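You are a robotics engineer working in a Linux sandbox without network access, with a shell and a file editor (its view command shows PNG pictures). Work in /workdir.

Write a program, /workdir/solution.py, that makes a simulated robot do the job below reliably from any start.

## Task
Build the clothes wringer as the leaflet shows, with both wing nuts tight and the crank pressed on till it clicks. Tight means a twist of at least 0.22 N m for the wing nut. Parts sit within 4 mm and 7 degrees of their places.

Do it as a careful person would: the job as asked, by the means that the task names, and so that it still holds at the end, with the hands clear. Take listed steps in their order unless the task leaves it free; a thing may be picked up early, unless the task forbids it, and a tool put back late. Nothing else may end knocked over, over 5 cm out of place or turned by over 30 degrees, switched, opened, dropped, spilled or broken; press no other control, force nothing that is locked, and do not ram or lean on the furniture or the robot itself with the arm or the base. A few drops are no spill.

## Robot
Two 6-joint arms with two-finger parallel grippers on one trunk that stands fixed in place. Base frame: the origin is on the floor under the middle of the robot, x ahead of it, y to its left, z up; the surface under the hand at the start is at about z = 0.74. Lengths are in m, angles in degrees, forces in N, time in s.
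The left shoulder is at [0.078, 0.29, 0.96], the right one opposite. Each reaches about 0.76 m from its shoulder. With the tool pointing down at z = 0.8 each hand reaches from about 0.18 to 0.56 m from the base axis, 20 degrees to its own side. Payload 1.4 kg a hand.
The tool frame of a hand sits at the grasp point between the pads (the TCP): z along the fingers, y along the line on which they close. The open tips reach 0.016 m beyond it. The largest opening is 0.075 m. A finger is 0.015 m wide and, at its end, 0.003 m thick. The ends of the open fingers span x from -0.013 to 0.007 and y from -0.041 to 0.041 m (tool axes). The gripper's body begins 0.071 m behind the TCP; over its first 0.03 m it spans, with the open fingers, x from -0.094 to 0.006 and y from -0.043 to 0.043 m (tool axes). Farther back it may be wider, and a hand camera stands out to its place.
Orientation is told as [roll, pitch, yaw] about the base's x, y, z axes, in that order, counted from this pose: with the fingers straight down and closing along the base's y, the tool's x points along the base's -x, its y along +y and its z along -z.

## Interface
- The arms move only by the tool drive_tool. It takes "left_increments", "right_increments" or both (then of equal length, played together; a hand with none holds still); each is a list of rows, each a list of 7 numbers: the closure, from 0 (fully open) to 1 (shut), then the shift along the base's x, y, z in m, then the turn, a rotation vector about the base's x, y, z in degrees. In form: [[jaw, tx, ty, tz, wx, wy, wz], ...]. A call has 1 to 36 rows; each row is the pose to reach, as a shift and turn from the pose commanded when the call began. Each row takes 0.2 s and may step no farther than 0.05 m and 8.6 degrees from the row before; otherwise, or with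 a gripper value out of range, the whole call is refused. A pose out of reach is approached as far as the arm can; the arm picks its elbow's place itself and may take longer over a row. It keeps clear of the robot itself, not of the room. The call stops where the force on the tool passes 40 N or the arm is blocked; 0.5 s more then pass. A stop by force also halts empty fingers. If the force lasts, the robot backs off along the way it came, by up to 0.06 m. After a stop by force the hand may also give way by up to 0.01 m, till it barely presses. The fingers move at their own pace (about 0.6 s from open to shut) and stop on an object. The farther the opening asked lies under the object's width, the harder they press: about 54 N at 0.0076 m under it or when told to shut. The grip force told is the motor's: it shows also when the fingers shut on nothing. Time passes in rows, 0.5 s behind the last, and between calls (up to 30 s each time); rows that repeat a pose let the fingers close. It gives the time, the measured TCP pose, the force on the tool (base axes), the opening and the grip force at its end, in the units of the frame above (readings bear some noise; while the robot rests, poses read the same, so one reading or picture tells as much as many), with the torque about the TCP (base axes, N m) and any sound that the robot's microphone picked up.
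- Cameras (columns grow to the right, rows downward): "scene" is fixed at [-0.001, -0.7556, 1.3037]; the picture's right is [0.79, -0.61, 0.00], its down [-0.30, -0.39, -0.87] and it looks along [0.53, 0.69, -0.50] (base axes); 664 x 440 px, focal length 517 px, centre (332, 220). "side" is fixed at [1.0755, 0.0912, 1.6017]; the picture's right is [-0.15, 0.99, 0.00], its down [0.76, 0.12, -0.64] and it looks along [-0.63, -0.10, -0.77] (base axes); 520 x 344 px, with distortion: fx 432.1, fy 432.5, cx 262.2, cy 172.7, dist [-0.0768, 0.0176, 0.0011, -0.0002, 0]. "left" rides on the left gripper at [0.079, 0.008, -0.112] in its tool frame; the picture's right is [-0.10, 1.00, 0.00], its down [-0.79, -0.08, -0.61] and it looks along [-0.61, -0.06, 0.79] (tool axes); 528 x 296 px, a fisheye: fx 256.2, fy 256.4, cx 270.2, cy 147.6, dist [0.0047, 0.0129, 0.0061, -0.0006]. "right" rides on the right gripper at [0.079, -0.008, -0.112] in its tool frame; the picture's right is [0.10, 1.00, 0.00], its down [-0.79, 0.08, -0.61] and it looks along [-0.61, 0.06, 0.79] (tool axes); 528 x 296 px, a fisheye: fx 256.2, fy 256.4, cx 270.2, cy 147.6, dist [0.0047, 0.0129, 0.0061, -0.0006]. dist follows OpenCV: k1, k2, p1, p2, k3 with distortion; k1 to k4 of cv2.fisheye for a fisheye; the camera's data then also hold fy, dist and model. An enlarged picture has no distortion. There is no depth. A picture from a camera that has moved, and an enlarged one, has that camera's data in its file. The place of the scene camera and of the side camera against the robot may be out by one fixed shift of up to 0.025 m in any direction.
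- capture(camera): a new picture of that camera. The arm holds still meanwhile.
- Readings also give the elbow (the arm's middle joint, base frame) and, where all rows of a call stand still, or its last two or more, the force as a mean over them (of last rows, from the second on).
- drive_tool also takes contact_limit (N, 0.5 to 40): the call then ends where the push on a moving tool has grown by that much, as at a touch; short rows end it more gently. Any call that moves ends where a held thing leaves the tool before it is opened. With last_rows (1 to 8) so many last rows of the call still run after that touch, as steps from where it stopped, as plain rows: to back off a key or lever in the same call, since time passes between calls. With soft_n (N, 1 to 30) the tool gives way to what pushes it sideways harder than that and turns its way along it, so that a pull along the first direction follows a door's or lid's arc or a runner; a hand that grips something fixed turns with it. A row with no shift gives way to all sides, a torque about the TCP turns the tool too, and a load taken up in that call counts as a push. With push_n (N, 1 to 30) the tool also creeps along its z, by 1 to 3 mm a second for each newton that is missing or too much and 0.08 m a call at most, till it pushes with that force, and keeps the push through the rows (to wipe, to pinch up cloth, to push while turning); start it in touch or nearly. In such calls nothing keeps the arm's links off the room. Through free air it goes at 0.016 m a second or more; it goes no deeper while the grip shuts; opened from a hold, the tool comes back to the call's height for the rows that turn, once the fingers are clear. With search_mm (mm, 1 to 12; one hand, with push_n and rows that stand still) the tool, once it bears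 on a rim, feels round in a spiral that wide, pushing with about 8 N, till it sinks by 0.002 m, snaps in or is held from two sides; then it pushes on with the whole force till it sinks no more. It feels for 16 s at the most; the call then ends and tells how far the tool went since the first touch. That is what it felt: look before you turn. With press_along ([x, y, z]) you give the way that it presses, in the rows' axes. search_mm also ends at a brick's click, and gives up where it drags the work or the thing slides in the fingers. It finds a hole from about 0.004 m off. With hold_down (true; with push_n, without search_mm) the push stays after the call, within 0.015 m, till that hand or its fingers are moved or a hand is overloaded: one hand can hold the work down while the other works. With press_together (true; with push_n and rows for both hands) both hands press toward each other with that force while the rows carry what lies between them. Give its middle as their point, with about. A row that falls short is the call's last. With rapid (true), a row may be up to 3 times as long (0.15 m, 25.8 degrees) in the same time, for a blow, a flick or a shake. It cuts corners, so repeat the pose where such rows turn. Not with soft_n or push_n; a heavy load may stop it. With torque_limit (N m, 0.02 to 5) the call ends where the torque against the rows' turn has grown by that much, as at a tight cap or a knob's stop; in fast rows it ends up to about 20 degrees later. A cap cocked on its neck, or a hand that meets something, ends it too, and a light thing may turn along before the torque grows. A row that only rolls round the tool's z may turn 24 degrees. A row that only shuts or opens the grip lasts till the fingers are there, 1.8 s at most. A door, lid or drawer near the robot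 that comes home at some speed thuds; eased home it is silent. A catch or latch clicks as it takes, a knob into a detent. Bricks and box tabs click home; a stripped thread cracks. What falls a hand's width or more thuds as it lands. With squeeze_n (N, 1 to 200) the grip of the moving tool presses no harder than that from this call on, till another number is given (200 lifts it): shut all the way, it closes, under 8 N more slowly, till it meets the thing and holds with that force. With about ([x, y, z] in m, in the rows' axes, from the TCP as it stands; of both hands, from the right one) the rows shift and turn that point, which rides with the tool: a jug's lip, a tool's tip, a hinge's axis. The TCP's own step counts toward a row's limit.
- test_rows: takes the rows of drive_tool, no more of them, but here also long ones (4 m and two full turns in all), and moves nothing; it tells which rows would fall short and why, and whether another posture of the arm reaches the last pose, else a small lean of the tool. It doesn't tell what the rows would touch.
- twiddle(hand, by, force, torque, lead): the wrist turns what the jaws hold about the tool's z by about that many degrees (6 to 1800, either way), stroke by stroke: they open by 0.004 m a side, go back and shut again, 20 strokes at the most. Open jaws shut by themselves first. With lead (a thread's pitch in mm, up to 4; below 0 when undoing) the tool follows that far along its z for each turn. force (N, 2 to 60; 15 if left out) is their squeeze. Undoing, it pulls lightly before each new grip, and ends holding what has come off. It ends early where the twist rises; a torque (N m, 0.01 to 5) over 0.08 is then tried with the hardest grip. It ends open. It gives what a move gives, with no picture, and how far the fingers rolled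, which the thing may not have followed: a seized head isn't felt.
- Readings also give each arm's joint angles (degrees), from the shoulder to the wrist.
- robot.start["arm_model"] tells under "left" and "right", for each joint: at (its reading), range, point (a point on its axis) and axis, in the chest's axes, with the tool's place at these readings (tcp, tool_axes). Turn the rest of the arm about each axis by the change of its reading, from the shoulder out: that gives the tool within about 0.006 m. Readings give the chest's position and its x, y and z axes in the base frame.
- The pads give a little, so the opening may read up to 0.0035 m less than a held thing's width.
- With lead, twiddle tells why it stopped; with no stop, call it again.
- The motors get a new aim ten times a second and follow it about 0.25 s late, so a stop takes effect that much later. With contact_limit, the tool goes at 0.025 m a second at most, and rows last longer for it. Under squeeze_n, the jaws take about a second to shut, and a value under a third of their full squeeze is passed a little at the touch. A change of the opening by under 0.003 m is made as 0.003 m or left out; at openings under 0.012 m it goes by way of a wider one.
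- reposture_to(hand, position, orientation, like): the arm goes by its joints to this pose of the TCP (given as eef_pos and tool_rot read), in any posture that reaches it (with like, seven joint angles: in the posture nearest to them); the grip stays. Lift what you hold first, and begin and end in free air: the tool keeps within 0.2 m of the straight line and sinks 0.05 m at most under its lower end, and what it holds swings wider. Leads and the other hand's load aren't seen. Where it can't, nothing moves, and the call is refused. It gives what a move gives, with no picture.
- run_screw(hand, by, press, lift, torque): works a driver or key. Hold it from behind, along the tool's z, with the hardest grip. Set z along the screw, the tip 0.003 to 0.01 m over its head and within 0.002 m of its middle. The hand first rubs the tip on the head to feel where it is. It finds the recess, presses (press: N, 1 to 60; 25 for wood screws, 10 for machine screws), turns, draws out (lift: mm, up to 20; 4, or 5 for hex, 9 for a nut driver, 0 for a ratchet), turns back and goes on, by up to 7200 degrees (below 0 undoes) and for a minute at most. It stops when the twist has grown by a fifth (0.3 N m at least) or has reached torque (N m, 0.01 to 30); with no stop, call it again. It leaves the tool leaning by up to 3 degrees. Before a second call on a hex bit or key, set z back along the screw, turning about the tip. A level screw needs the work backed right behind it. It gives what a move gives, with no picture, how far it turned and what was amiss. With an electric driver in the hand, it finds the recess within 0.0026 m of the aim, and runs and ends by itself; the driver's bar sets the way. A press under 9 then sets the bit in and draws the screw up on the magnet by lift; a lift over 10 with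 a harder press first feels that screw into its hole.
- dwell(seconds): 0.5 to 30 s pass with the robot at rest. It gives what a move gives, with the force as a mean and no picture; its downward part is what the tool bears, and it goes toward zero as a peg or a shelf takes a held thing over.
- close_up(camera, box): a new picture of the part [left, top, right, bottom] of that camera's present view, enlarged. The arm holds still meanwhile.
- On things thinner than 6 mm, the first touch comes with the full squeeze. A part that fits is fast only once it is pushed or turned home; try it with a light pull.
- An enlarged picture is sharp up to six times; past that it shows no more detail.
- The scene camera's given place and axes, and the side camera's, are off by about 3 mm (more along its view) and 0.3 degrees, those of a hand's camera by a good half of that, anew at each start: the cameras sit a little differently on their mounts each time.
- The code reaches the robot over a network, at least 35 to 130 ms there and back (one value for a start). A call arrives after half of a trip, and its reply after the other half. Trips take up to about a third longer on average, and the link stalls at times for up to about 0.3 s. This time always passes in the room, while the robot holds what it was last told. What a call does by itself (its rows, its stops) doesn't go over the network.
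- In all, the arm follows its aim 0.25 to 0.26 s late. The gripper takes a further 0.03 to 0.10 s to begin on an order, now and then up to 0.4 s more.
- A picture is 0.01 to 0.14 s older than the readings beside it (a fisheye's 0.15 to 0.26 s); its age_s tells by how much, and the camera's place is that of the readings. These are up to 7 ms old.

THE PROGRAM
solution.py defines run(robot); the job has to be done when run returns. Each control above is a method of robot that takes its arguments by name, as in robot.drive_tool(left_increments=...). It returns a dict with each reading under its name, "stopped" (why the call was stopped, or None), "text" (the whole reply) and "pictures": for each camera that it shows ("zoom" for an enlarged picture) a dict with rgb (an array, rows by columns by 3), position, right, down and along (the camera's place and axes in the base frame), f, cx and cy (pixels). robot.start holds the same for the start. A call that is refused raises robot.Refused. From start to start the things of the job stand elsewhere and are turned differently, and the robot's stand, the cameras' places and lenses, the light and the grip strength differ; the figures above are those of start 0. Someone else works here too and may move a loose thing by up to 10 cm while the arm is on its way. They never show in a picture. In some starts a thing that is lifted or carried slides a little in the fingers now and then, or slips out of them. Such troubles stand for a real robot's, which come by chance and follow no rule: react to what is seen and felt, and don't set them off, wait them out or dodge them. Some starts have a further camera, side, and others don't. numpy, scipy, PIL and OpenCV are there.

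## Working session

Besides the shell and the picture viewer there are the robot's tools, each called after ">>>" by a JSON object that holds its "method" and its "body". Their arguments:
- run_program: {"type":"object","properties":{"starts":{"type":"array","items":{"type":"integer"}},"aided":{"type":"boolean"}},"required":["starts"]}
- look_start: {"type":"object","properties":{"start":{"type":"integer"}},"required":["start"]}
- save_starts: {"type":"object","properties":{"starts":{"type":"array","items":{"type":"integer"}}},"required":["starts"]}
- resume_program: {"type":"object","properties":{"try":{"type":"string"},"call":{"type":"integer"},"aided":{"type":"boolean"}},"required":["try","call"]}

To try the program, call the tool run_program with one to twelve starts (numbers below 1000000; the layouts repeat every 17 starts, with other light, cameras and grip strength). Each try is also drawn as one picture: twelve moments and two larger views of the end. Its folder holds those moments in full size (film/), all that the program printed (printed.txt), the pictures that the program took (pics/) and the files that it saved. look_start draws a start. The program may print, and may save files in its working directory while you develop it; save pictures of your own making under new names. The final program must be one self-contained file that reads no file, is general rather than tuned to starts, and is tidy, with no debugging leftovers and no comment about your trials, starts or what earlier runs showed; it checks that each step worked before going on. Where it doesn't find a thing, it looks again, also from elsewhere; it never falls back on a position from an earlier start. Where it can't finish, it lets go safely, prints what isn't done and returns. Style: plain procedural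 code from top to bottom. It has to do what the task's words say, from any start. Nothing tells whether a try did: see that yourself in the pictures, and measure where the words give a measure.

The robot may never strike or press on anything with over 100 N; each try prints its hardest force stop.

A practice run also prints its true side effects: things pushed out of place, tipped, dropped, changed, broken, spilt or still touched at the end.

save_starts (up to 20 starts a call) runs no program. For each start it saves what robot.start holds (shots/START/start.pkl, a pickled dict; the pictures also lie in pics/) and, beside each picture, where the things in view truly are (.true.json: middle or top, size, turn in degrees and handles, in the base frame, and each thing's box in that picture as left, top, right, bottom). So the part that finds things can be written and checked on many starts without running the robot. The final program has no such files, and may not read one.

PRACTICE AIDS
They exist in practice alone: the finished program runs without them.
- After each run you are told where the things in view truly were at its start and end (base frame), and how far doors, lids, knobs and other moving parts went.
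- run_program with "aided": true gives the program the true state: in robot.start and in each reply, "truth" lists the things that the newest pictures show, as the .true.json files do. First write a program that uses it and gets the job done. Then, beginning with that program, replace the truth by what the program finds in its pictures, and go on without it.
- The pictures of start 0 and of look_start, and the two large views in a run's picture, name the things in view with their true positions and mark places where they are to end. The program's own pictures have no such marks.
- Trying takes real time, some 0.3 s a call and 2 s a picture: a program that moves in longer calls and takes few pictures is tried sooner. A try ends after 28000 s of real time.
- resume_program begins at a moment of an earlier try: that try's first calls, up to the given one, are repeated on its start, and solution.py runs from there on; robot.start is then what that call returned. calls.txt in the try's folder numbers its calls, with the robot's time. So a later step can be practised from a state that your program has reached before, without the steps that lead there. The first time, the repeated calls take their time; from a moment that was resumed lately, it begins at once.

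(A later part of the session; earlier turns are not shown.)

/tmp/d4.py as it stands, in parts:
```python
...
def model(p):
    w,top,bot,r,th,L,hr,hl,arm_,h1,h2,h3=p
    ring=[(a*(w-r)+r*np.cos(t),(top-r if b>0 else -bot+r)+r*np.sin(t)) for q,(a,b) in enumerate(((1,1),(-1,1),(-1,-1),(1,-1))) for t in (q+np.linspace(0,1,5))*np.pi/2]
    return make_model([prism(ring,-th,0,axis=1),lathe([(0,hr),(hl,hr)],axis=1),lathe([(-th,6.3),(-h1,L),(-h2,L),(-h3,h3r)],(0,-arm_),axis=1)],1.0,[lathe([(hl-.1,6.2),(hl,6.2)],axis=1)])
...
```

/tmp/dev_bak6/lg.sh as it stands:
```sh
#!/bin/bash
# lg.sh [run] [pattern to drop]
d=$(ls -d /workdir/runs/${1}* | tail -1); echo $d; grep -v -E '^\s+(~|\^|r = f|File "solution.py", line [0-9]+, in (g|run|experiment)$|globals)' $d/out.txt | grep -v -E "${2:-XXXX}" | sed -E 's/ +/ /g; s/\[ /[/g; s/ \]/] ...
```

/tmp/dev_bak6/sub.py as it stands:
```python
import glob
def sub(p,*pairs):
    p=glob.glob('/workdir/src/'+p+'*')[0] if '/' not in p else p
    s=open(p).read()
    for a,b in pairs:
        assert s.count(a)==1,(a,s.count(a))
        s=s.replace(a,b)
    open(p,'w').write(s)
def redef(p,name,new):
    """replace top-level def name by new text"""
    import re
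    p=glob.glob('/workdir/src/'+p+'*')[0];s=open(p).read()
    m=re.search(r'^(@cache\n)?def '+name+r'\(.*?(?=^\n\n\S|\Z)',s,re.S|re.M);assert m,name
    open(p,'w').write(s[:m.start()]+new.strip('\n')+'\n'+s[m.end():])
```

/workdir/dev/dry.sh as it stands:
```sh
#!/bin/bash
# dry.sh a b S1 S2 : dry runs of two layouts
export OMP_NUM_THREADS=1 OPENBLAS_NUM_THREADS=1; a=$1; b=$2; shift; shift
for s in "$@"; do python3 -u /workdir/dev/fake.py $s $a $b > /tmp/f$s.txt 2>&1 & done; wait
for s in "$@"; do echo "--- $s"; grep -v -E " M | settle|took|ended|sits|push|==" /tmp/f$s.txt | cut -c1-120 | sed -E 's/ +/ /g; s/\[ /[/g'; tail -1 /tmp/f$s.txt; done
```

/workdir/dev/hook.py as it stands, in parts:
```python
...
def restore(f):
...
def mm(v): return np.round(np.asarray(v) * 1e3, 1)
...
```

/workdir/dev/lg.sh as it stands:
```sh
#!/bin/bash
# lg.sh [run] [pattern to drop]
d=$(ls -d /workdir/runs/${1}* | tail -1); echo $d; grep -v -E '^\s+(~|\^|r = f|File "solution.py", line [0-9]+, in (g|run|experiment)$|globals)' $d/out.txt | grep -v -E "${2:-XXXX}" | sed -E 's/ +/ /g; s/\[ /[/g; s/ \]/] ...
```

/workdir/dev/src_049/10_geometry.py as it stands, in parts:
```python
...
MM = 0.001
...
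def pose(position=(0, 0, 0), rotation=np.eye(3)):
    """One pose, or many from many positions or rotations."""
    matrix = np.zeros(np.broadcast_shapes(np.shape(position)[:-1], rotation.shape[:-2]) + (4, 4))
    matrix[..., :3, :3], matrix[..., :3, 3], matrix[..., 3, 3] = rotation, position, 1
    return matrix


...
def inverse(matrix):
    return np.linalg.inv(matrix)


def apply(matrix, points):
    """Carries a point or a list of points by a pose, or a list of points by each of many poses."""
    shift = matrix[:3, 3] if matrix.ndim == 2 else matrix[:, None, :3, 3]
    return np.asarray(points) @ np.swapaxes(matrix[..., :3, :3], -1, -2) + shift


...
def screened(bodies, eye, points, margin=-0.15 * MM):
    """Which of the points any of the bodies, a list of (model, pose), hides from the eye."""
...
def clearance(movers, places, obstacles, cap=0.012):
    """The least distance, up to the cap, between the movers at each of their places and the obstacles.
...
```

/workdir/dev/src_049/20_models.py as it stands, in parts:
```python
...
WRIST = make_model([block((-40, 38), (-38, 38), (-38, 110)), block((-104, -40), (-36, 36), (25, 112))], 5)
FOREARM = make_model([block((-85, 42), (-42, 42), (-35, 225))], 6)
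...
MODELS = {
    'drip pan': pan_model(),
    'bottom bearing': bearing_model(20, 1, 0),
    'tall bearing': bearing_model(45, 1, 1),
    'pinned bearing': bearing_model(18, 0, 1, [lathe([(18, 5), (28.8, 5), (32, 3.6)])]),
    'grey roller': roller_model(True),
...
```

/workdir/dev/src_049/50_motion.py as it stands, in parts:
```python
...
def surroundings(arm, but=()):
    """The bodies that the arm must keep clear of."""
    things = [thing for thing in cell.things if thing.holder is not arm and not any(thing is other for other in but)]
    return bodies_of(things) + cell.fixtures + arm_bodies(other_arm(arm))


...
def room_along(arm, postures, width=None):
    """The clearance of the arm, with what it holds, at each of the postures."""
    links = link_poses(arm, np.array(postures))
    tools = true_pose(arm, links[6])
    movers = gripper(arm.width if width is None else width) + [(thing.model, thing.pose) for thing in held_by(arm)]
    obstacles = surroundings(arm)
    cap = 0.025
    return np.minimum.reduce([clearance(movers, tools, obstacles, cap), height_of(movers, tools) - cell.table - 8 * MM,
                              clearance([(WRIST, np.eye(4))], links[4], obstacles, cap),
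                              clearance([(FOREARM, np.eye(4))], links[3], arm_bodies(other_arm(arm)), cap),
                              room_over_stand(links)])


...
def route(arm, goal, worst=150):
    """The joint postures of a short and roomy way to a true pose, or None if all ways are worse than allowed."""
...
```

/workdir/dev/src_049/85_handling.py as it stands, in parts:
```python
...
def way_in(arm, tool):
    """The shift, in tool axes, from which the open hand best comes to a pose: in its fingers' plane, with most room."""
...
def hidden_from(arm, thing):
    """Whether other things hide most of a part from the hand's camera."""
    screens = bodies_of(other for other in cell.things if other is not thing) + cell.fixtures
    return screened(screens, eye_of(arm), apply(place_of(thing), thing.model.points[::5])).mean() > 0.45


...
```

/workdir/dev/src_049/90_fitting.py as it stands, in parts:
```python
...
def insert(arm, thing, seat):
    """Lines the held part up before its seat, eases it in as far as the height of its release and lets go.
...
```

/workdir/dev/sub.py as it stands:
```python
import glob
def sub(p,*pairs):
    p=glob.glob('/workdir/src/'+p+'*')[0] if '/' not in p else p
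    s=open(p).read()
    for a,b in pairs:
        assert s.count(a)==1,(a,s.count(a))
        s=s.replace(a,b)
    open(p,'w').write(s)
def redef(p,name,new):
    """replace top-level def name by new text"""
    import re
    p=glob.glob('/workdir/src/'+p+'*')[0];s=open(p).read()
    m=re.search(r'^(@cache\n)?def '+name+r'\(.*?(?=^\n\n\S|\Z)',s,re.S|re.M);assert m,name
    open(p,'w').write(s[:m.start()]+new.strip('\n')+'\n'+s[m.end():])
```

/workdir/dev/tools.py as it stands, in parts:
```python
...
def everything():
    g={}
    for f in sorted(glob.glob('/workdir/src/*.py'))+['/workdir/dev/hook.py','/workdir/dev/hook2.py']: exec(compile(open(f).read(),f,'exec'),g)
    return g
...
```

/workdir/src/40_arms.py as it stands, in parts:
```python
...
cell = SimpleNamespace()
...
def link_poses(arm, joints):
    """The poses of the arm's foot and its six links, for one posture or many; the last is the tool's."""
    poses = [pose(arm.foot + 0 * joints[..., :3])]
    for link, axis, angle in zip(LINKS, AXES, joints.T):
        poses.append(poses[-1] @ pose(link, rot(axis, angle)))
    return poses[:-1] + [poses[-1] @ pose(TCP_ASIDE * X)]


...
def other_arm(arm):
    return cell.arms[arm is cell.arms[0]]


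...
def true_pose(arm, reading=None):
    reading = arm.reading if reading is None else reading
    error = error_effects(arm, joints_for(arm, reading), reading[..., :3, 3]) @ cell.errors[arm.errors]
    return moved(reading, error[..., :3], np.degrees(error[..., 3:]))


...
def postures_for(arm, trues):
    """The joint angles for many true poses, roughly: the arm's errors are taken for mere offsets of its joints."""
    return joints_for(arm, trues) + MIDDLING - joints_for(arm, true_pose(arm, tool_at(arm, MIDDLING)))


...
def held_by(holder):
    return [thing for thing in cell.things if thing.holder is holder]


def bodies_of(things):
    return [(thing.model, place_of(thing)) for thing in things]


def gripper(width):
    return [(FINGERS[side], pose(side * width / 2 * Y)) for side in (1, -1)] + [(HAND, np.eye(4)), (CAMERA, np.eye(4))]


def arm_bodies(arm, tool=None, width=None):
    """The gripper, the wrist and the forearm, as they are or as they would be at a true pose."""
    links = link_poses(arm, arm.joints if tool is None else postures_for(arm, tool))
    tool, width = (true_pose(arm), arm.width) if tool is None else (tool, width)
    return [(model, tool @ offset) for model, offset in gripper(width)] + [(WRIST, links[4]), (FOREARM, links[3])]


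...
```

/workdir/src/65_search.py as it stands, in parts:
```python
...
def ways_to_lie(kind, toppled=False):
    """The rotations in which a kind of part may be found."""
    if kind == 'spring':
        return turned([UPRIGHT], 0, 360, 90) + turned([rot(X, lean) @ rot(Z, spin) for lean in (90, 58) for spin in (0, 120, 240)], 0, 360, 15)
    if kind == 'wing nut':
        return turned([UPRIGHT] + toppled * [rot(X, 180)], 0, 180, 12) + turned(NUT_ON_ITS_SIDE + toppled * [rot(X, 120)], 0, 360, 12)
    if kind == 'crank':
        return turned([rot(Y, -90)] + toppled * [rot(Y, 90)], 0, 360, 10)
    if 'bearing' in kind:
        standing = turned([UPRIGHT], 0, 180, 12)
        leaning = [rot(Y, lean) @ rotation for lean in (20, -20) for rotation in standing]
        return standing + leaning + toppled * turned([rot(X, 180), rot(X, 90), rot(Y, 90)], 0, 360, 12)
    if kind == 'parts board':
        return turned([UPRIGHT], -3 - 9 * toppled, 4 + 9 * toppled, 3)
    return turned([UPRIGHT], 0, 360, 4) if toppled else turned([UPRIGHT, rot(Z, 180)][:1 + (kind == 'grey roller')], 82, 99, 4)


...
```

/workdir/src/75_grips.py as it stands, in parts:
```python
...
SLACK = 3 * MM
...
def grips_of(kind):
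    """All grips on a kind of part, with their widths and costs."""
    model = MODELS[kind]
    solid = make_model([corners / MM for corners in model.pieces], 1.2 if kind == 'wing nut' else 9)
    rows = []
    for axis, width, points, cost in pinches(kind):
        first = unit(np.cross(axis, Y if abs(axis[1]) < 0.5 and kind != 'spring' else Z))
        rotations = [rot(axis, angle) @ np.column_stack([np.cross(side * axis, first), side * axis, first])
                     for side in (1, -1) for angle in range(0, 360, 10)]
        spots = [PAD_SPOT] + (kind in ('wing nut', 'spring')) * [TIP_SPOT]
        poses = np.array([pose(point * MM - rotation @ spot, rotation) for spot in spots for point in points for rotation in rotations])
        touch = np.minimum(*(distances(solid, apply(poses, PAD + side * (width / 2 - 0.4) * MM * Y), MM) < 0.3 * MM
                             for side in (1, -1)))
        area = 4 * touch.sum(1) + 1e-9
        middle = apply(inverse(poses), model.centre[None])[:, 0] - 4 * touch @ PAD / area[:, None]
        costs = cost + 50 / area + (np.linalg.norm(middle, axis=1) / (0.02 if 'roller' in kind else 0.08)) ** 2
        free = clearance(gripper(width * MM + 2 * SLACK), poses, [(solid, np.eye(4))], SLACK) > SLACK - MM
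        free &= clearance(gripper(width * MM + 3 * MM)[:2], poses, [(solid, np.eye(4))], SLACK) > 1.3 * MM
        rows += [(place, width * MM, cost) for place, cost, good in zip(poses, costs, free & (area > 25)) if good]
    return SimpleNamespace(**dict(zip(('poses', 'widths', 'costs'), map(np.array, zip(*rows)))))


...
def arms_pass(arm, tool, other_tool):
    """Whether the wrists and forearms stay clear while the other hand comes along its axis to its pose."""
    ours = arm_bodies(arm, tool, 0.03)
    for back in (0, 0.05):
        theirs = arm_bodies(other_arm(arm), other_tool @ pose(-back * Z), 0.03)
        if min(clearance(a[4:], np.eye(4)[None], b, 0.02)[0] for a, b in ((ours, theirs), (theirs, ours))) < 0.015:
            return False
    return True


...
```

```bash
cd /workdir && python3 - <<'E'
import sys; sys.path.insert(0,'/workdir/dev')
from sub import *
sub('75',('''    """All grips on a kind of part, with their widths and costs."""''','''    """All grips on a kind of part, with their widths and costs. The fingers shouldn't hide a nut from the hand's camera."""'''),
("""        free = clearance(gripper(width * MM + 2 * SLACK), poses""","""        if kind == 'wing nut':
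            points = apply(inverse(poses), model.points[::20]).reshape(-1, 3)
            unseen = screened(gripper(width * MM)[:2], cell.arms[0].mount[:3, 3] * (1, 0, 1), points).reshape(len(poses), -1)
            costs += 12 * (unseen.mean(1) - 0.3).clip(0)
        free = clearance(gripper(width * MM + 2 * SLACK), poses"""),
("""b, 0.02)[0] for a, b in ((ours, theirs), (theirs, ours))) < 0.015:""","""b, 0.03)[0] for a, b in ((ours, theirs), (theirs, ours))) < 0.023:"""))
sub('85',('''    """Whether other things hide most of a part from the hand's camera."""
    screens = bodies_of(other for other in cell.things if other is not thing) + cell.fixtures
''','''    """Whether the fingers and other things hide most of a part from the hand's camera."""
    screens = bodies_of(other for other in cell.things if other is not thing) + cell.fixtures + gripper_bodies
'''.replace('gripper_bodies','arm_bodies(arm)[:2]')))
E
grep -n "^def screened\|^def hidden" src/*.py; python3 -c "
import sys;sys.path.insert(0,'/workdir/dev')
from tools import *
g=everything();globals().update(g)
restore('runs/049_start81/st/0547.pkl')
print(len(MODELS['wing nut'].points))
G=grips_of('wing nut'); print(len(G.costs), np.histogram(G.costs))
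t=held_by(cell.arms[0])[0]; print(hidden_from(cell.arms[0],t))
"; dev/lg.sh 049_start72 " fit " | awk -F'[][ ]' '$2>=1100' | cut -c1-200 | head -120
```

```text
src/10_geometry.py:145:def hidden(model, eye, points, margin=-0.15 * MM):
src/10_geometry.py:161:def screened(bodies, eye, points, margin=-0.15 * MM):
src/85_handling.py:144:def hidden_from(arm, thing):
1098
964 (array([ 83,  68, 230,  53,  18,  16, 280, 117,  95,   4]), array([0.48, 0.79, 1.11, 1.43, 1.75, 2.07, 2.38, 2.7 , 3.02, 3.34, 3.66]))
True
grey roller: the left arm was stopped: stopped in row 5 (left hand): the held thing left the tool; the commanded pose is now the measured one
grey roller: the grey roller has slipped out of the fingers
feed board: the left arm was stopped: stopped in row 4 (left hand): the held thing left the tool; the commanded pose is now the measured one
feed board: the feed board has slipped out of the fingers
feed board: the right arm was stopped: a pose was out of reach
[1105 2043s] TAKE r crank [-180.5 -237.8 21.3] w21 tilt39 yaw2 [0. -40. -54.5]
[1114 2060s] took 21.0 [-1.2 -0.6 0.] [-0. 0. 0.3]
[1116 2062s] PASS [390.8 118.7 864.7] [46.59 173.87 -0.] tilt89 yaw7
[1119 2073s] TAKE l crank [-159.4 180.8 148.1] w21 tilt31 yaw-121 [0. 4. 0.]
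[1128 2084s] took 21.4 [0. -0.6 2.7] [0.2 0. 0.]
[1134 2096s] PASS [408.3 94.1 872.6] [69.18 119.82 -28.65] tilt52 yaw-99
[1136 2104s] TAKE r crank [-162.9 182.2 149.1] w21 tilt79 yaw79 [0. -40. -54.5]
[1145 2117s] took 20.8 [0.4 1.5 -0.2] [0. -0. 0.1]
[1150 2126s] INSERT r crank [1.7 -168. 88.9] h6 tilt68 yaw46
[1154 2136s] M r L41 [-1.9 -209. 90.5] [1.1 -1.5 1.9] v [0.8] F [-2. 0. 1.]
[1155 2146s] post l True [-197. 9.9 150.9]
[1156 2146s] M l L41 [-1. -207.8 89.9] [1.2 -1.5 1.9] v [0.8] F [-2. 1. 1.]
[1157 2146s] M l L41 [-0.8 -206.2 90.2] [0.9 -1.5 1.5] v [0.7] F [-2. 1. 1.]
[1158 2149s] settle r [0.1 -0.1 -1.6] [0.3 0.1 0.1]
[1160 2149s] M rl L27 [1.5 -194.9 88.1] [0.3 0.1 0.2] v [0.6] F [2. -1. -2.]
[1163 2153s] M rl L13 [1.9 -185.6 89.1] [0.2 -0. -0.3] v [0.5] F [-0. -3. -3.]
[1166 2156s] M rl L6 [0.3 -175.5 89.8] [0.1 -0.2 0.7] v [0.5] F [1. -1. -3.]
[1169 2159s] M rl L6 [-0.5 -172.4 90.1] [0.3 -0.1 1.3] v [0.5] F [1. -1. -3.]
[1174 2165s] M rl L5 [4.8 -182.9 85.4] [9.8 12.9 13.] v [0.8] F 
[1174 2165s] sits False [[-0.1, -15.7, -0.1]]
[1176 2178s] post r True [-54.9 -359.3 140.9]
[1178 2178s] M r L5 [4.9 -185.1 85.8] [12.6 11. 15.3] v [0.6] F 
[1178 2178s] sits False [[-0.7, -18.2, 1.1]]
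[1179 2183s] post r True [-58.4 -356.1 136.2]
[1181 2183s] M r L5 [5.2 -184.2 85.6] [12.2 11.6 15.1] v [0.7] F 
[1181 2183s] sits False [[-0.3, -17.3, 0.8]]
[1184 2199s] post l True [-239. -77.9 225.1]
[1186 2199s] M l L5 [-1.1 -181.5 88.4] [4.6 0.9 3.2] v [1.3] F 
[1186 2199s] sits False [[-3.4, -13.6, 0.9]]
crank: the crank sits amiss
[1186 2199s] RECOVER
[1190 2214s] FIND_SHAFT
[1196 2228s] TAKE r crank [3.5 -198.6 53.4] w21 tilt39 yaw75 [0. -28. -54.5]
[1205 2245s] took 20.8 [0. -0.8 -0.1] [-0.5 0. -0.3]
crank: the right arm fell short of its goal
[1207 2248s] RECOVER
[1212 2254s] INSERT r crank [0.7 -168. 88.9] h6 tilt37 yaw41
[1216 2263s] M r L41 [1. -205. 92.4] [-0.5 -0.2 1.] v [1.4] F [-0. -0. 0.]
[1217 2272s] post l True [-192.8 13.7 149.3]
[1218 2272s] M l L41 [0.5 -205.5 90.] [-0.4 -0.2 0.8] v [1.] F [0. 0. 0.]
[1219 2272s] M l L41 [1.1 -205.1 90.2] [-0.6 -0. 0.6] v [0.8] F [0. 0. 0.]
[1220 2276s] settle r [-0.8 0.7 -2.6] [0.1 0.6 0.1]
[1222 2276s] M rl L27 [0.8 -195.4 86.1] [0.1 0.6 0.] v [0.7] F [2. -2. -2.]
[1223 2279s] settle r [-0.6 0. -1.4] [0.2 0.4 0.1]
[1225 2279s] M rl L27 [0.7 -195.2 87.5] [0.2 0.4 0.] v [0.7] F [3. -1. -1.]
[1226 2283s] settle r [-0.1 -0.5 0.5] [0.2 0.1 -0.1]
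[1228 2283s] M rl L27 [0.6 -194.8 89.8] [0.3 0. -0.1] v [0.7] F [3. -1. -2.]
[1229 2286s] settle r [-0.4 0.7 -0.2] [-0.1 -0.2 0.2]
[1231 2286s] M rl L27 [0.5 -194.8 88.4] [-0.2 -0.1 0.2] v [0.6] F [3. -2. -2.]
[1234 2290s] M rl L13 [-0.4 -183.4 89.9] [-0.2 -0.2 -0.] v [0.6] F [2. -2. -2.]
[1237 2292s] M rl L6 [-1.4 -175.7 89.4] [-0. 0. 0.7] v [0.6] F [1. -1. -2.]
[1240 2295s] M rl L6 [-1.7 -172.6 89.5] [-0. 0. 1.1] v [0.6] F [2. -1. -2.]
[1245 2300s] M rl L5 [-1. -173.9 88.6] [1.9 0.7 0.5] v [0.8] F 
[1245 2300s] sits True [[-1.6, -6.0, 0.3]]
[1245 2300s] ended at [-1. -173.9 88.6] [1.9 0.66 0.46]
[1249 2313s] settle l [1.7 0.1 1.3] [0. -0. -0.2]
[1251 2316s] settle l [-0.7 -0.7 -0.2] [0.3 -0.2 0.1]
[1253 2318s] TOUCH l tilt80 yaw-79 [-0.5 135.9 49.]
[1257 2326s] settle r [-1.1 0.8 -2.8] [0.1 0.5 0.3]
[1259 2329s] settle r [-1.1 0.3 -0.4] [0.2 0. -0.1]
[1261 2330s] TOUCH r tilt70 yaw76 [-0.4 -182.5 89.4]
[1262 2332s] push l 6.0 [-0.5 133.5 49.1] [-2.9 7.9 1.3]
[1263 2334s] push l 12.0 [-1.2 131.3 49.4] [-1.5 12.1 0.9]
[1264 2335s] push r 3.0 [-1.3 -177.3 91.3] [1. -2.1 -1.5]
[1265 2336s] push r 6.0 [-1.6 -175.5 93.] [-0.2 -2.5 0.6]
[1266 2338s] push r 9.0 [-1.9 -173.6 92.6] [1.4 -8.4 -1.2]
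[1267 2339s] push r 12.0 [-0.8 -168.6 100.8] [3.3 -10.7 0.4]
[1268 2340s] push r 15.0 [-0.9 -166.8 101.8] [2. -13.7 -0.1]
[1269 2342s] SOUND heard: snap
[1269 2342s] push r 18.0 [-1.2 -164.8 102.9] [1.6 -15.5 -1.]
[1273 2349s] == CK crank wall 5872 cpu 729
The wringer is built.
[1278 2361s] END wall 5882 cpu 729
```

```bash
cd /workdir && for s in 61 84 70; do echo == $s; dev/lg.sh 049_start$s | grep -B5 -A9 "^\(wing nut\|feed board\): .*not where it was" | cut -c1-170; done
```

```text
== 61
[476 842s] ended at [0.2 -0. 184.7] [-0.36 0.31 179.87]
[476 842s] == CK bridge wall 2335 cpu 356
[478 854s] TAKE l wing nut [-193. 113.5 19.5] w4 tilt29 yaw-90 [13.5 0. 18.]
[481 858s] fit l wing nut 0.24 n55 x9 e-13 [1.5 3.6 -13.8] [-0. 1.8 0.5]
[481 858s] fit l wing nut 0.37 n97 x18 e-11 BOLD [22.8 -13.4 15.8] [3.6 1. -14.]
wing nut: the wing nut is not where it was
[482 862s] RECOVER
[486 866s] fit l frame 0.72 n84 x2 e24 [1.3 -1.2 1.1] [0.2 0.1 0.3]
[486 866s] SEARCH wing nut
[488 870s] fit l frame 0.69 n126 x0 e34 [-1.1 -0.5 0.6] [-0. -0.3 -0.]
[490 873s] fit l frame 0.71 n58 x0 e16 [-1. 0.5 -0.7] [0.1 -0. 0.1]
[490 873s] TAKE l wing nut [-162.7 101.7 18.4] w4 tilt42 yaw-91 [-12.5 0. 20.1]
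[493 885s] fit l wing nut 0.72 n113 x1 e34 [-1.6 -0.3 -0.1] [1.4 -1.6 1.1]
[495 888s] fit l wing nut 0.74 n129 x0 e41 [0.2 0.4 0.1] [-0. -0.1 -0.2]
[497 890s] fit l wing nut 0.70 n126 x1 e35 [0.8 0.4 0.1] [0.1 -0.1 0.]
--
[701 1303s] fit r wing nut 0.75 n82 x0 e27 [0.1 0.2 -0.1] [-0.4 -0.2 0.2]
[704 1309s] TAKE r wing nut [59.7 -236.2 18.5] w4 tilt40 yaw90 [-14.5 0. 20.1]
[707 1315s] fit r wing nut 0.72 n130 x7 e36 [0.6 -0.1 -1.6] [-1.4 -0.3 7.9]
[709 1318s] fit r wing nut 0.36 n112 x17 e-12 [1.2 -1.2 4.9] [-0.4 0.2 -0.3]
[709 1318s] fit r wing nut 0.48 n133 x22 e-0 BOLD [-15.2 -1.4 -14.7] [7.6 -1. 29.3]
wing nut: the wing nut is not where it was
[710 1322s] RECOVER
[714 1327s] fit l frame 0.72 n74 x0 e22 [0.5 -0.6 -0.5] [-0. 0.2 0.1]
[714 1327s] SEARCH wing nut
[717 1333s] fit r frame 0.52 n41 x40 e-9 [5.9 12.5 7.2] [-0. 0. 0.]
[717 1333s] fit r frame 0.40 n51 x11 e-5 BOLD [-5.8 13.5 9.2] [0.1 0.2 -3.9]
[719 1336s] fit r frame 0.60 n65 x3 e11 [-2.1 -2.1 -2.3] [-0. 0.1 -0.2]
[722 1352s] fit r frame 0.67 n86 x3 e21 [1.7 3.3 -0.2] [0. -0. -0.2]
[724 1354s] fit r frame 0.69 n133 x2 e35 [1.6 1.7 -0.7] [0.1 -0.1 -0.4]
[726 1367s] fit r frame 0.00 n0 x0 e-0 [0. 0. 0.] [0. 0. 0.]
== 84
[915 1640s] fit l feed board 0.68 n124 x5 e30 BOLD [-14.8 6.9 6.5] [0.1 -0.2 -0.2]
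[917 1642s] fit l feed board 0.69 n134 x29 e26 [-0.3 1.1 -3.8] [0.2 0. -0.1]
[917 1642s] fit l feed board 0.63 n148 x26 e23 BOLD [4.8 1. -3.9] [0.2 0.1 -0.1]
[919 1645s] fit l feed board 0.46 n107 x66 e-18 [-1.3 -4. -3.2] [-0.2 0.3 0.2]
[919 1645s] fit l feed board 0.22 n134 x20 e-33 BOLD [-6.8 -10.8 -2.3] [-0.1 0.6 2.7]
feed board: the feed board is not where it was
[920 1648s] RECOVER
[924 1653s] fit l frame 0.73 n77 x1 e23 [-0.9 -1.8 -1.1] [0.2 0.3 -0.2]
[924 1653s] SEARCH feed board
[926 1657s] fit l frame 0.84 n19 x0 e8 [-0.4 0.2 -0.2] [0. -0. -0.2]
[928 1660s] fit l frame 0.69 n55 x1 e14 [-0.2 3.1 -0.3] [0.2 -0. -0.1]
[928 1660s] TAKE l feed board [-56.4 376.4 20.2] w46 tilt31 yaw-0 [0. 30. 7.]
[931 1672s] fit l feed board 0.72 n106 x1 e31 [2.5 0.7 -1.1] [0. 0.6 0.5]
[933 1673s] fit l feed board 0.72 n135 x2 e40 [2.2 -0.2 0.6] [0.1 0.5 -0.]
[935 1675s] fit l feed board 0.71 n155 x1 e44 [-0.8 -0.4 0.4] [-0. -0. -0.1]
== 70
[756 1432s] SETDOWN [-201.6 -133.9 13.3] tilt64 yaw-64
[759 1440s] fit l wing nut 0.70 n90 x0 e25 [0. -0.4 -0.1] [-0.8 0.2 0.]
[764 1455s] TAKE r wing nut [-201.6 -133.9 18.4] w4 tilt50 yaw60 [-15.3 0. 19.8]
[767 1460s] fit r wing nut 0.29 n107 x35 e-25 [17.6 -6.3 -5.7] [0.6 -9. -9.]
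[767 1460s] fit r wing nut 0.23 n126 x20 e-31 BOLD [-13.3 12.2 13.3] [-20.5 0.9 27.6]
wing nut: the wing nut is not where it was
[768 1463s] RECOVER
[772 1468s] fit l frame 0.71 n78 x1 e22 [-0.5 0. -1.6] [0.1 0. -0.1]
[772 1468s] SEARCH wing nut
[775 1475s] fit r frame 0.76 n132 x1 e44 [-2.8 0.2 -0.] [-0.4 -0.2 0.3]
[777 1478s] fit r frame 0.80 n50 x1 e19 [-1.3 1. -0.9] [-0.1 0. 0.3]
[777 1478s] TAKE r wing nut [-179.8 -147.5 14.6] w11 tilt41 yaw91 [0.9 10.6 5.5]
[780 1489s] fit r wing nut 0.68 n120 x0 e31 [0.1 -1.3 -0.3] [1. 1.3 -0.7]
[782 1492s] fit r wing nut 0.65 n125 x0 e29 [-0. -0. 0.1] [-0.1 -0.2 0.1]
[784 1495s] fit r wing nut 0.64 n108 x1 e23 [-0.2 0.4 -0.5] [-0.1 -0. -0.]
--
[788 1500s] SETDOWN [-199.4 -44.7 13.3] tilt64 yaw-25
[790 1506s] fit r wing nut 0.69 n87 x0 e24 [0.7 -0. -0.3] [0.4 -0.2 0.8]
[793 1512s] TAKE r wing nut [-199.4 -44.7 18.4] w4 tilt50 yaw30 [-15.3 0. 19.8]
[796 1519s] fit r wing nut 0.35 n44 x29 e-13 [6.3 -10.4 -16.] [-5. 7.2 4.5]
[796 1519s] fit r wing nut 0.38 n86 x23 e-11 BOLD [12.6 -8.7 25.5] [2.4 27.1 9.2]
wing nut: the wing nut is not where it was
[797 1522s] RECOVER
[801 1527s] fit l frame 0.69 n94 x1 e25 [-0.6 0.9 -1.] [0.2 0.2 0.]
[801 1527s] SEARCH wing nut
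[804 1534s] fit l frame 0.74 n73 x3 e23 [0.8 2.5 -0.2] [0.2 -0.1 -0.3]
[806 1537s] fit l frame 0.78 n77 x1 e27 [0.9 -0.3 1.] [0.1 -0.3 -0.1]
[807 1548s] TAKE r wing nut [-192.6 -65.9 13.5] w36 tilt31 yaw93 [0. 4.5 15.5]
[810 1553s] fit r wing nut 0.71 n133 x0 e39 [0.8 -1.2 1.6] [0.3 -0.2 0.2]
[812 1556s] fit r wing nut 0.70 n134 x1 e37 [-0.4 0.1 0.6] [-0.4 0.7 0.1]
[814 1559s] fit r wing nut 0.71 n129 x1 e37 [-0.1 0.1 -0.9] [0.2 -0.1 -0.3]
```

```bash
cd /workdir && python3 - <<'E'
import cv2,numpy as np,glob
L=[('61',701),('61',707),('61',709),('61',717),('70',759),('70',767),('70',790),('70',796),('84',915),('84',917),('84',919),('84',931)]
ims=[cv2.resize(cv2.imread(f'/workdir/runs/049_start{s}/ov/{n:04d}.jpg'),(380,380)) for s,n in L]
cv2.imwrite('/workdir/v/s.png',np.vstack([np.hstack(ims[i:i+4]) for i in (0,4,8)]))
E
```

```text
(no output)
```

View /workdir/v/s.png

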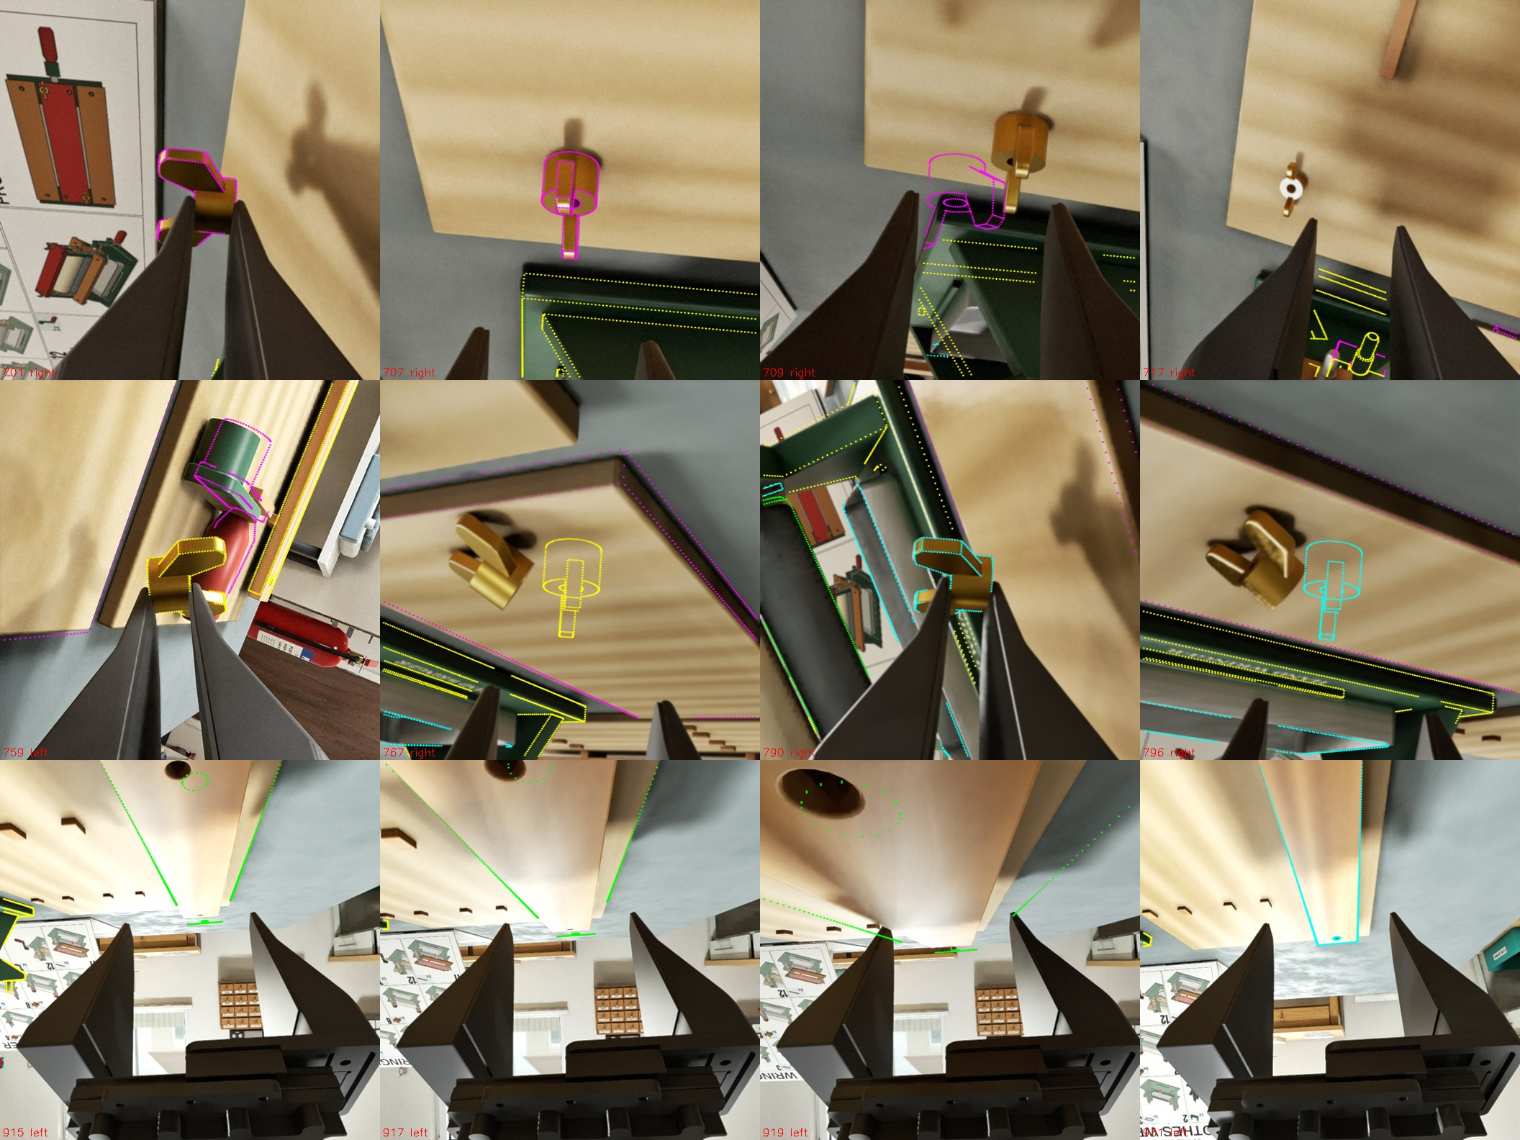

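```bash
cd /workdir && ls ck; sed -n 1,80p dev/fake.py; time dev/dry.sh 14 17 15 13
```

```text
0.pkl
15.pkl
2.pkl
6.pkl
7.pkl
8.pkl
9.pkl
# fake.py CKFILE [first last] : kinematic dry run of the planner from a checkpoint
import sys;sys.path.insert(0,'/workdir/dev')
from tools import *
g=everything();globals().update(g)
def f_drive(arm,commands,pace=.04,**o):
    motor=arm.joints;n=0
    for a,b in zip([arm.command]+list(commands),commands):
        l,an=gap(a,b);n+=int(max(l/pace,an/min(7.5,400*pace)))+1
    for j in joints_for(arm,np.array(commands))-arm.sag: motor=motor.clip(j-LAG,j+LAG)
    follow_play(arm,commands);arm.command=commands[-1]
    if leeway(motor)<-1: log('  !! leeway',motor)
    arm.joints=motor;arm.reading=tool_at(arm,motor);arm.width=arm.opening if arm.opening>0 else FK.width
    DEV.calls+=1;DEV.t+=.2*n+.7
FK=SimpleNamespace(width=0)
g['drive']=f_drive
def f_snap(arm,*a): DEV.calls+=1;DEV.t+=.5;return SimpleNamespace(arm=arm)
g['find_spin']=g['find_side']=lambda *a:None;g['snap']=f_snap;g['observe']=lambda *a,**k:True;g['checkpoint']=lambda t:log('==',t,f'cpu {time.process_time():.0f}')
g['more_hooks']()
_t=g['take']
def f_take(arm,thing,grip,*a,**k): FK.width=grip.widths[0];return _t(arm,thing,grip,*a,**k)
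g['take']=f_take
FR=SimpleNamespace(Refused=ZeroDivisionError)
def f_tighten(seat): seat.done=True
g['tighten']=lambda s:None;g['sits']=lambda *a:True;g['slide_on']=lambda *a:True;g['push']=lambda *a:setattr(cell,'sounds','snap'*(a[0].side<0));g['regain_frame']=lambda:None;g['start_thread']=lambda *a:True
_r=restore
def restore(f):
    d=_r(f);cell.robot=FR;return d
if __name__=='__main__':
    f=sys.argv[1];f=f if '/' in f else f'/workdir/ck/{f}.pkl'
    restore(f);cell.seats=leaflet_seats()
    a,b=(map(int,sys.argv[2:4]) if len(sys.argv)>3 else (0,17))
    for k,seat in enumerate(cell.seats[:b]):
        if k<a:
            th=[t for t in held_by(None) if t.kind==seat.kind][0];th.holder,th.pose,seat.part=cell.frame,seat.place,th;seat.done=True
        else:
            try: g['fill'](seat)
            except Exception: traceback.print_exc(limit=-3,file=sys.stdout);dump(dict(cell=vars(cell)),'/tmp/fail.pkl');break
--- 15
[0 0s] TAKE r feed board [-61.4 -428.6 23.2] w46 tilt50 yaw-0 [0. 0. 7.]
[10 12s] PASS [296.5 100. 886.5] [68.88 -0. 166.3 ] tilt63 yaw121
[12 19s] TAKE l feed board [-220.9 192.6 149.7] w10 tilt76 yaw-76 [-13. -131. 5.]
[25 39s] INSERT l feed board [56.5 0. 97. ] h9 tilt90 yaw-70
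[28 49s] post r True [58.1 -315.9 196.1]
[32 54s] post r True [57.9 -206.1 375.2]
[36 60s] post r True [-131.7 -331.3 210.7]
[50 75s] TAKE l feed board [-69.9 388.5 22. ] w46 tilt20 yaw-1 [0. -30. 7.]
[60 89s] PASS [296.9 -1.8 886.5] [-11.78 43.95 28.43] tilt48 yaw-123
[62 94s] TAKE r feed board [-220.5 92.5 150.3] w10 tilt48 yaw3 [-10. 40. 5.]
[75 116s] INSERT r feed board [-56.5 0. 97. ] h1 tilt90 yaw-20
[79 126s] post l True [-160.6 178. 375.7]
[82 131s] post l True [-130.7 267.6 289.6]
[86 136s] post l True [-160.7 59.5 427.2]
[100 149s] FIND_SHAFT
[105 165s] TAKE r crank [-183. -236.8 30.2] w21 tilt35 yaw57 [0. -28. -54.5]
[115 176s] PASS [310.8 18.7 862.9] [46.59 173.87 -0. ] tilt62 yaw-7
[117 182s] TAKE l crank [-220.4 92.7 149.8] w21 tilt30 yaw-120 [0. 4. 0.]
[130 201s] PASS [328.3 94.1 870.9] [69.18 119.82 -28.65] tilt52 yaw-99
[132 204s] TAKE r crank [-221.2 192.5 149.7] w21 tilt79 yaw79 [0. -40. -54.5]
[145 224s] INSERT r crank [0. -168. 89.2] h6 tilt67 yaw44
[149 238s] post l True [-202.1 8.8 149. ]
[152 240s] post l True [-202.3 8.5 148.9]
[155 242s] post l True [-202.3 8.5 148.9]
[173 265s] TOUCH l tilt75 yaw-80 [0. 134.7 50. ]
[181 285s] TOUCH r tilt70 yaw75 [0.3 -186.2 89.6]
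[185 290s] == crank cpu 66
--- 13
Traceback (most recent call last):
 File "/workdir/dev/fake.py", line 30, in <module>
 restore(f);cell.seats=leaflet_seats()
 ~~~~~~~^^^
 File "/workdir/dev/fake.py", line 27, in restore
 d=_r(f);cell.robot=FR;return d
 File "/workdir/dev/hook.py", line 22, in restore
 d = undump(f); vars(cell).clear(); vars(cell).update(d['cell']); vars(cell).pop('mishaps', None)
 File "/workdir/dev/hook.py", line 20, in undump
 def undump(f): return _U(open(f, 'rb')).load()
 ~~~~^^^^^^^^^
FileNotFoundError: [Errno 2] No such file or directory: '/workdir/ck/13.pkl'
FileNotFoundError: [Errno 2] No such file or directory: '/workdir/ck/13.pkl'
real	1m5.844s
user	1m5.956s
sys	0m0.816s
```

```bash
cd /workdir && cat > /tmp/t.py <<'E'
import sys;sys.path.insert(0,'/workdir/dev')
from tools import *
g=everything();globals().update(g)
names=['f1','f2','hand','cam','wrist','fore']
for r,n,m in (('66',936,941),('72',1042,1047),('76',1019,1025)):
    d=restore(f'runs/049_start{r}/st/{m:04d}.pkl')
    th=[t for a in cell.arms for t in held_by(a)][0]; giver=th.holder; taker=other_arm(giver)
    goal=taker.tried[-1]
    print(r,'giver',giver.joints.round(1),postures_for(giver,true_pose(giver)).round(1),'taker at',mm(apply(inverse(goal),true_pose(taker)[:3,3])), taker.joints.round(1))
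    for back in (0,.025,.05,.07):
        A=arm_bodies(giver,true_pose(giver),.03);B=arm_bodies(taker,goal@pose(-back*Z),.03)
        c=sorted((min(clearance([a],np.eye(4)[None],[b],0.1)[0],clearance([b],np.eye(4)[None],[a],0.1)[0]),names[i],names[j]) for i,a in enumerate(A) for j,b in enumerate(B) if i>1 and j>1)
        print('  ',back,[(round(x*1e3),a,b) for x,a,b in c[:3]])
E
python3 /tmp/t.py
```

```text
66 giver [-35.3  38.9  67.7  72.2 -48.4  17.8] [-35.5  39.   67.9  71.9 -47.8  17.2] taker at [ 132.  -104.4  -94.7] [ 65.4   7.2  71.8  88.2 -37.9 -23.9]
   0 [(39, 'fore', 'wrist'), (42, 'cam', 'hand'), (50, 'hand', 'hand')]
   0.025 [(35, 'fore', 'wrist'), (58, 'cam', 'hand'), (68, 'hand', 'hand')]
   0.05 [(32, 'fore', 'wrist'), (73, 'cam', 'hand'), (77, 'fore', 'fore')]
   0.07 [(32, 'fore', 'wrist'), (78, 'fore', 'hand'), (80, 'fore', 'fore')]
72 giver [-34.9  30.   82.6  48.  -49.8   9.2] [-35.2  29.7  83.4  47.8 -49.3   8.7] taker at [ 113.9  -93.8 -102.1] [ 70.4   9.6  71.3  85.8 -43.4 -24. ]
   0 [(31, 'cam', 'hand'), (37, 'fore', 'wrist'), (46, 'hand', 'hand')]
   0.025 [(34, 'fore', 'wrist'), (49, 'cam', 'hand'), (59, 'hand', 'hand')]
   0.05 [(36, 'fore', 'wrist'), (72, 'cam', 'hand'), (78, 'hand', 'hand')]
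   0.07 [(37, 'fore', 'wrist'), (79, 'fore', 'hand'), (82, 'fore', 'fore')]
76 giver [33.6 29.9 83.5 48.4 48.9 -6.3] [34.  30.  83.7 48.  48.4 -5.7] taker at [  98.4   94.9 -105.8] [-71.5  10.9  70.4  85.7  39.6  21.5]
   0 [(30, 'fore', 'wrist'), (31, 'cam', 'hand'), (47, 'hand', 'hand')]
   0.025 [(30, 'fore', 'wrist'), (50, 'cam', 'hand'), (61, 'hand', 'hand')]
   0.05 [(28, 'fore', 'wrist'), (74, 'cam', 'hand'), (79, 'hand', 'hand')]
   0.07 [(34, 'fore', 'wrist'), (81, 'fore', 'hand'), (81, 'fore', 'fore')]
```

```bash
cd /workdir && python3 - <<'E'
import sys; sys.path.insert(0,'/workdir/dev')
from sub import *
sub('50',('''    """The clearance of the arm, with what it holds, at each of the postures."""''','''    """The clearance of the arm, with what it holds, at each of the postures. The robot keeps a wrist well off the other forearm."""'''),
("""    obstacles = surroundings(arm)
    cap = 0.025
""","""    obstacles, other = surroundings(arm), arm_bodies(other_arm(arm))
    cap, berth = 0.025, 0.015
"""),
("""                              clearance([(FOREARM, np.eye(4))], links[3], arm_bodies(other_arm(arm)), cap),
""","""                              clearance([(WRIST, np.eye(4))], links[4], other[5:], cap + berth) - berth,
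                              clearance([(FOREARM, np.eye(4))], links[3], other, cap),
"""))
E
cat > /tmp/t.py <<'E'
import sys;sys.path.insert(0,'/workdir/dev')
from tools import *
g=everything();globals().update(g)
for r,n,m in (('66',936,941),('72',1042,1047),('76',1019,1025)):
    d=restore(f'runs/049_start{r}/st/{m:04d}.pkl')
    th=[t for a in cell.arms for t in held_by(a)][0]; giver=th.holder; taker=other_arm(giver)
    goal=taker.tried[-1];nm=taker.name
    d=restore(f'runs/049_start{r}/st/{n:04d}.pkl');taker=[a for a in cell.arms if a.name==nm][0]
    taker.width=.03
    back=way_in(taker,goal)
    for worst in (90,1500):
        p=route(taker,goal@pose(back),worst)
        if p is not None: break
    c=clearance([(WRIST,np.eye(4))],link_poses(taker,p)[4],arm_bodies(other_arm(taker))[5:],.1)
    print(r,worst,mm(back),len(p),mm(c.min()),mm(room_along(taker,p).min()))
E
python3 /tmp/t.py
```

```text
66 1500 [ -0.  -0. -70.] 71 32.4 17.4
72 1500 [ -0.  -0. -70.] 85 30.4 15.4
76 1500 [ -0.  -0. -70.] 71 30.3 15.3
```

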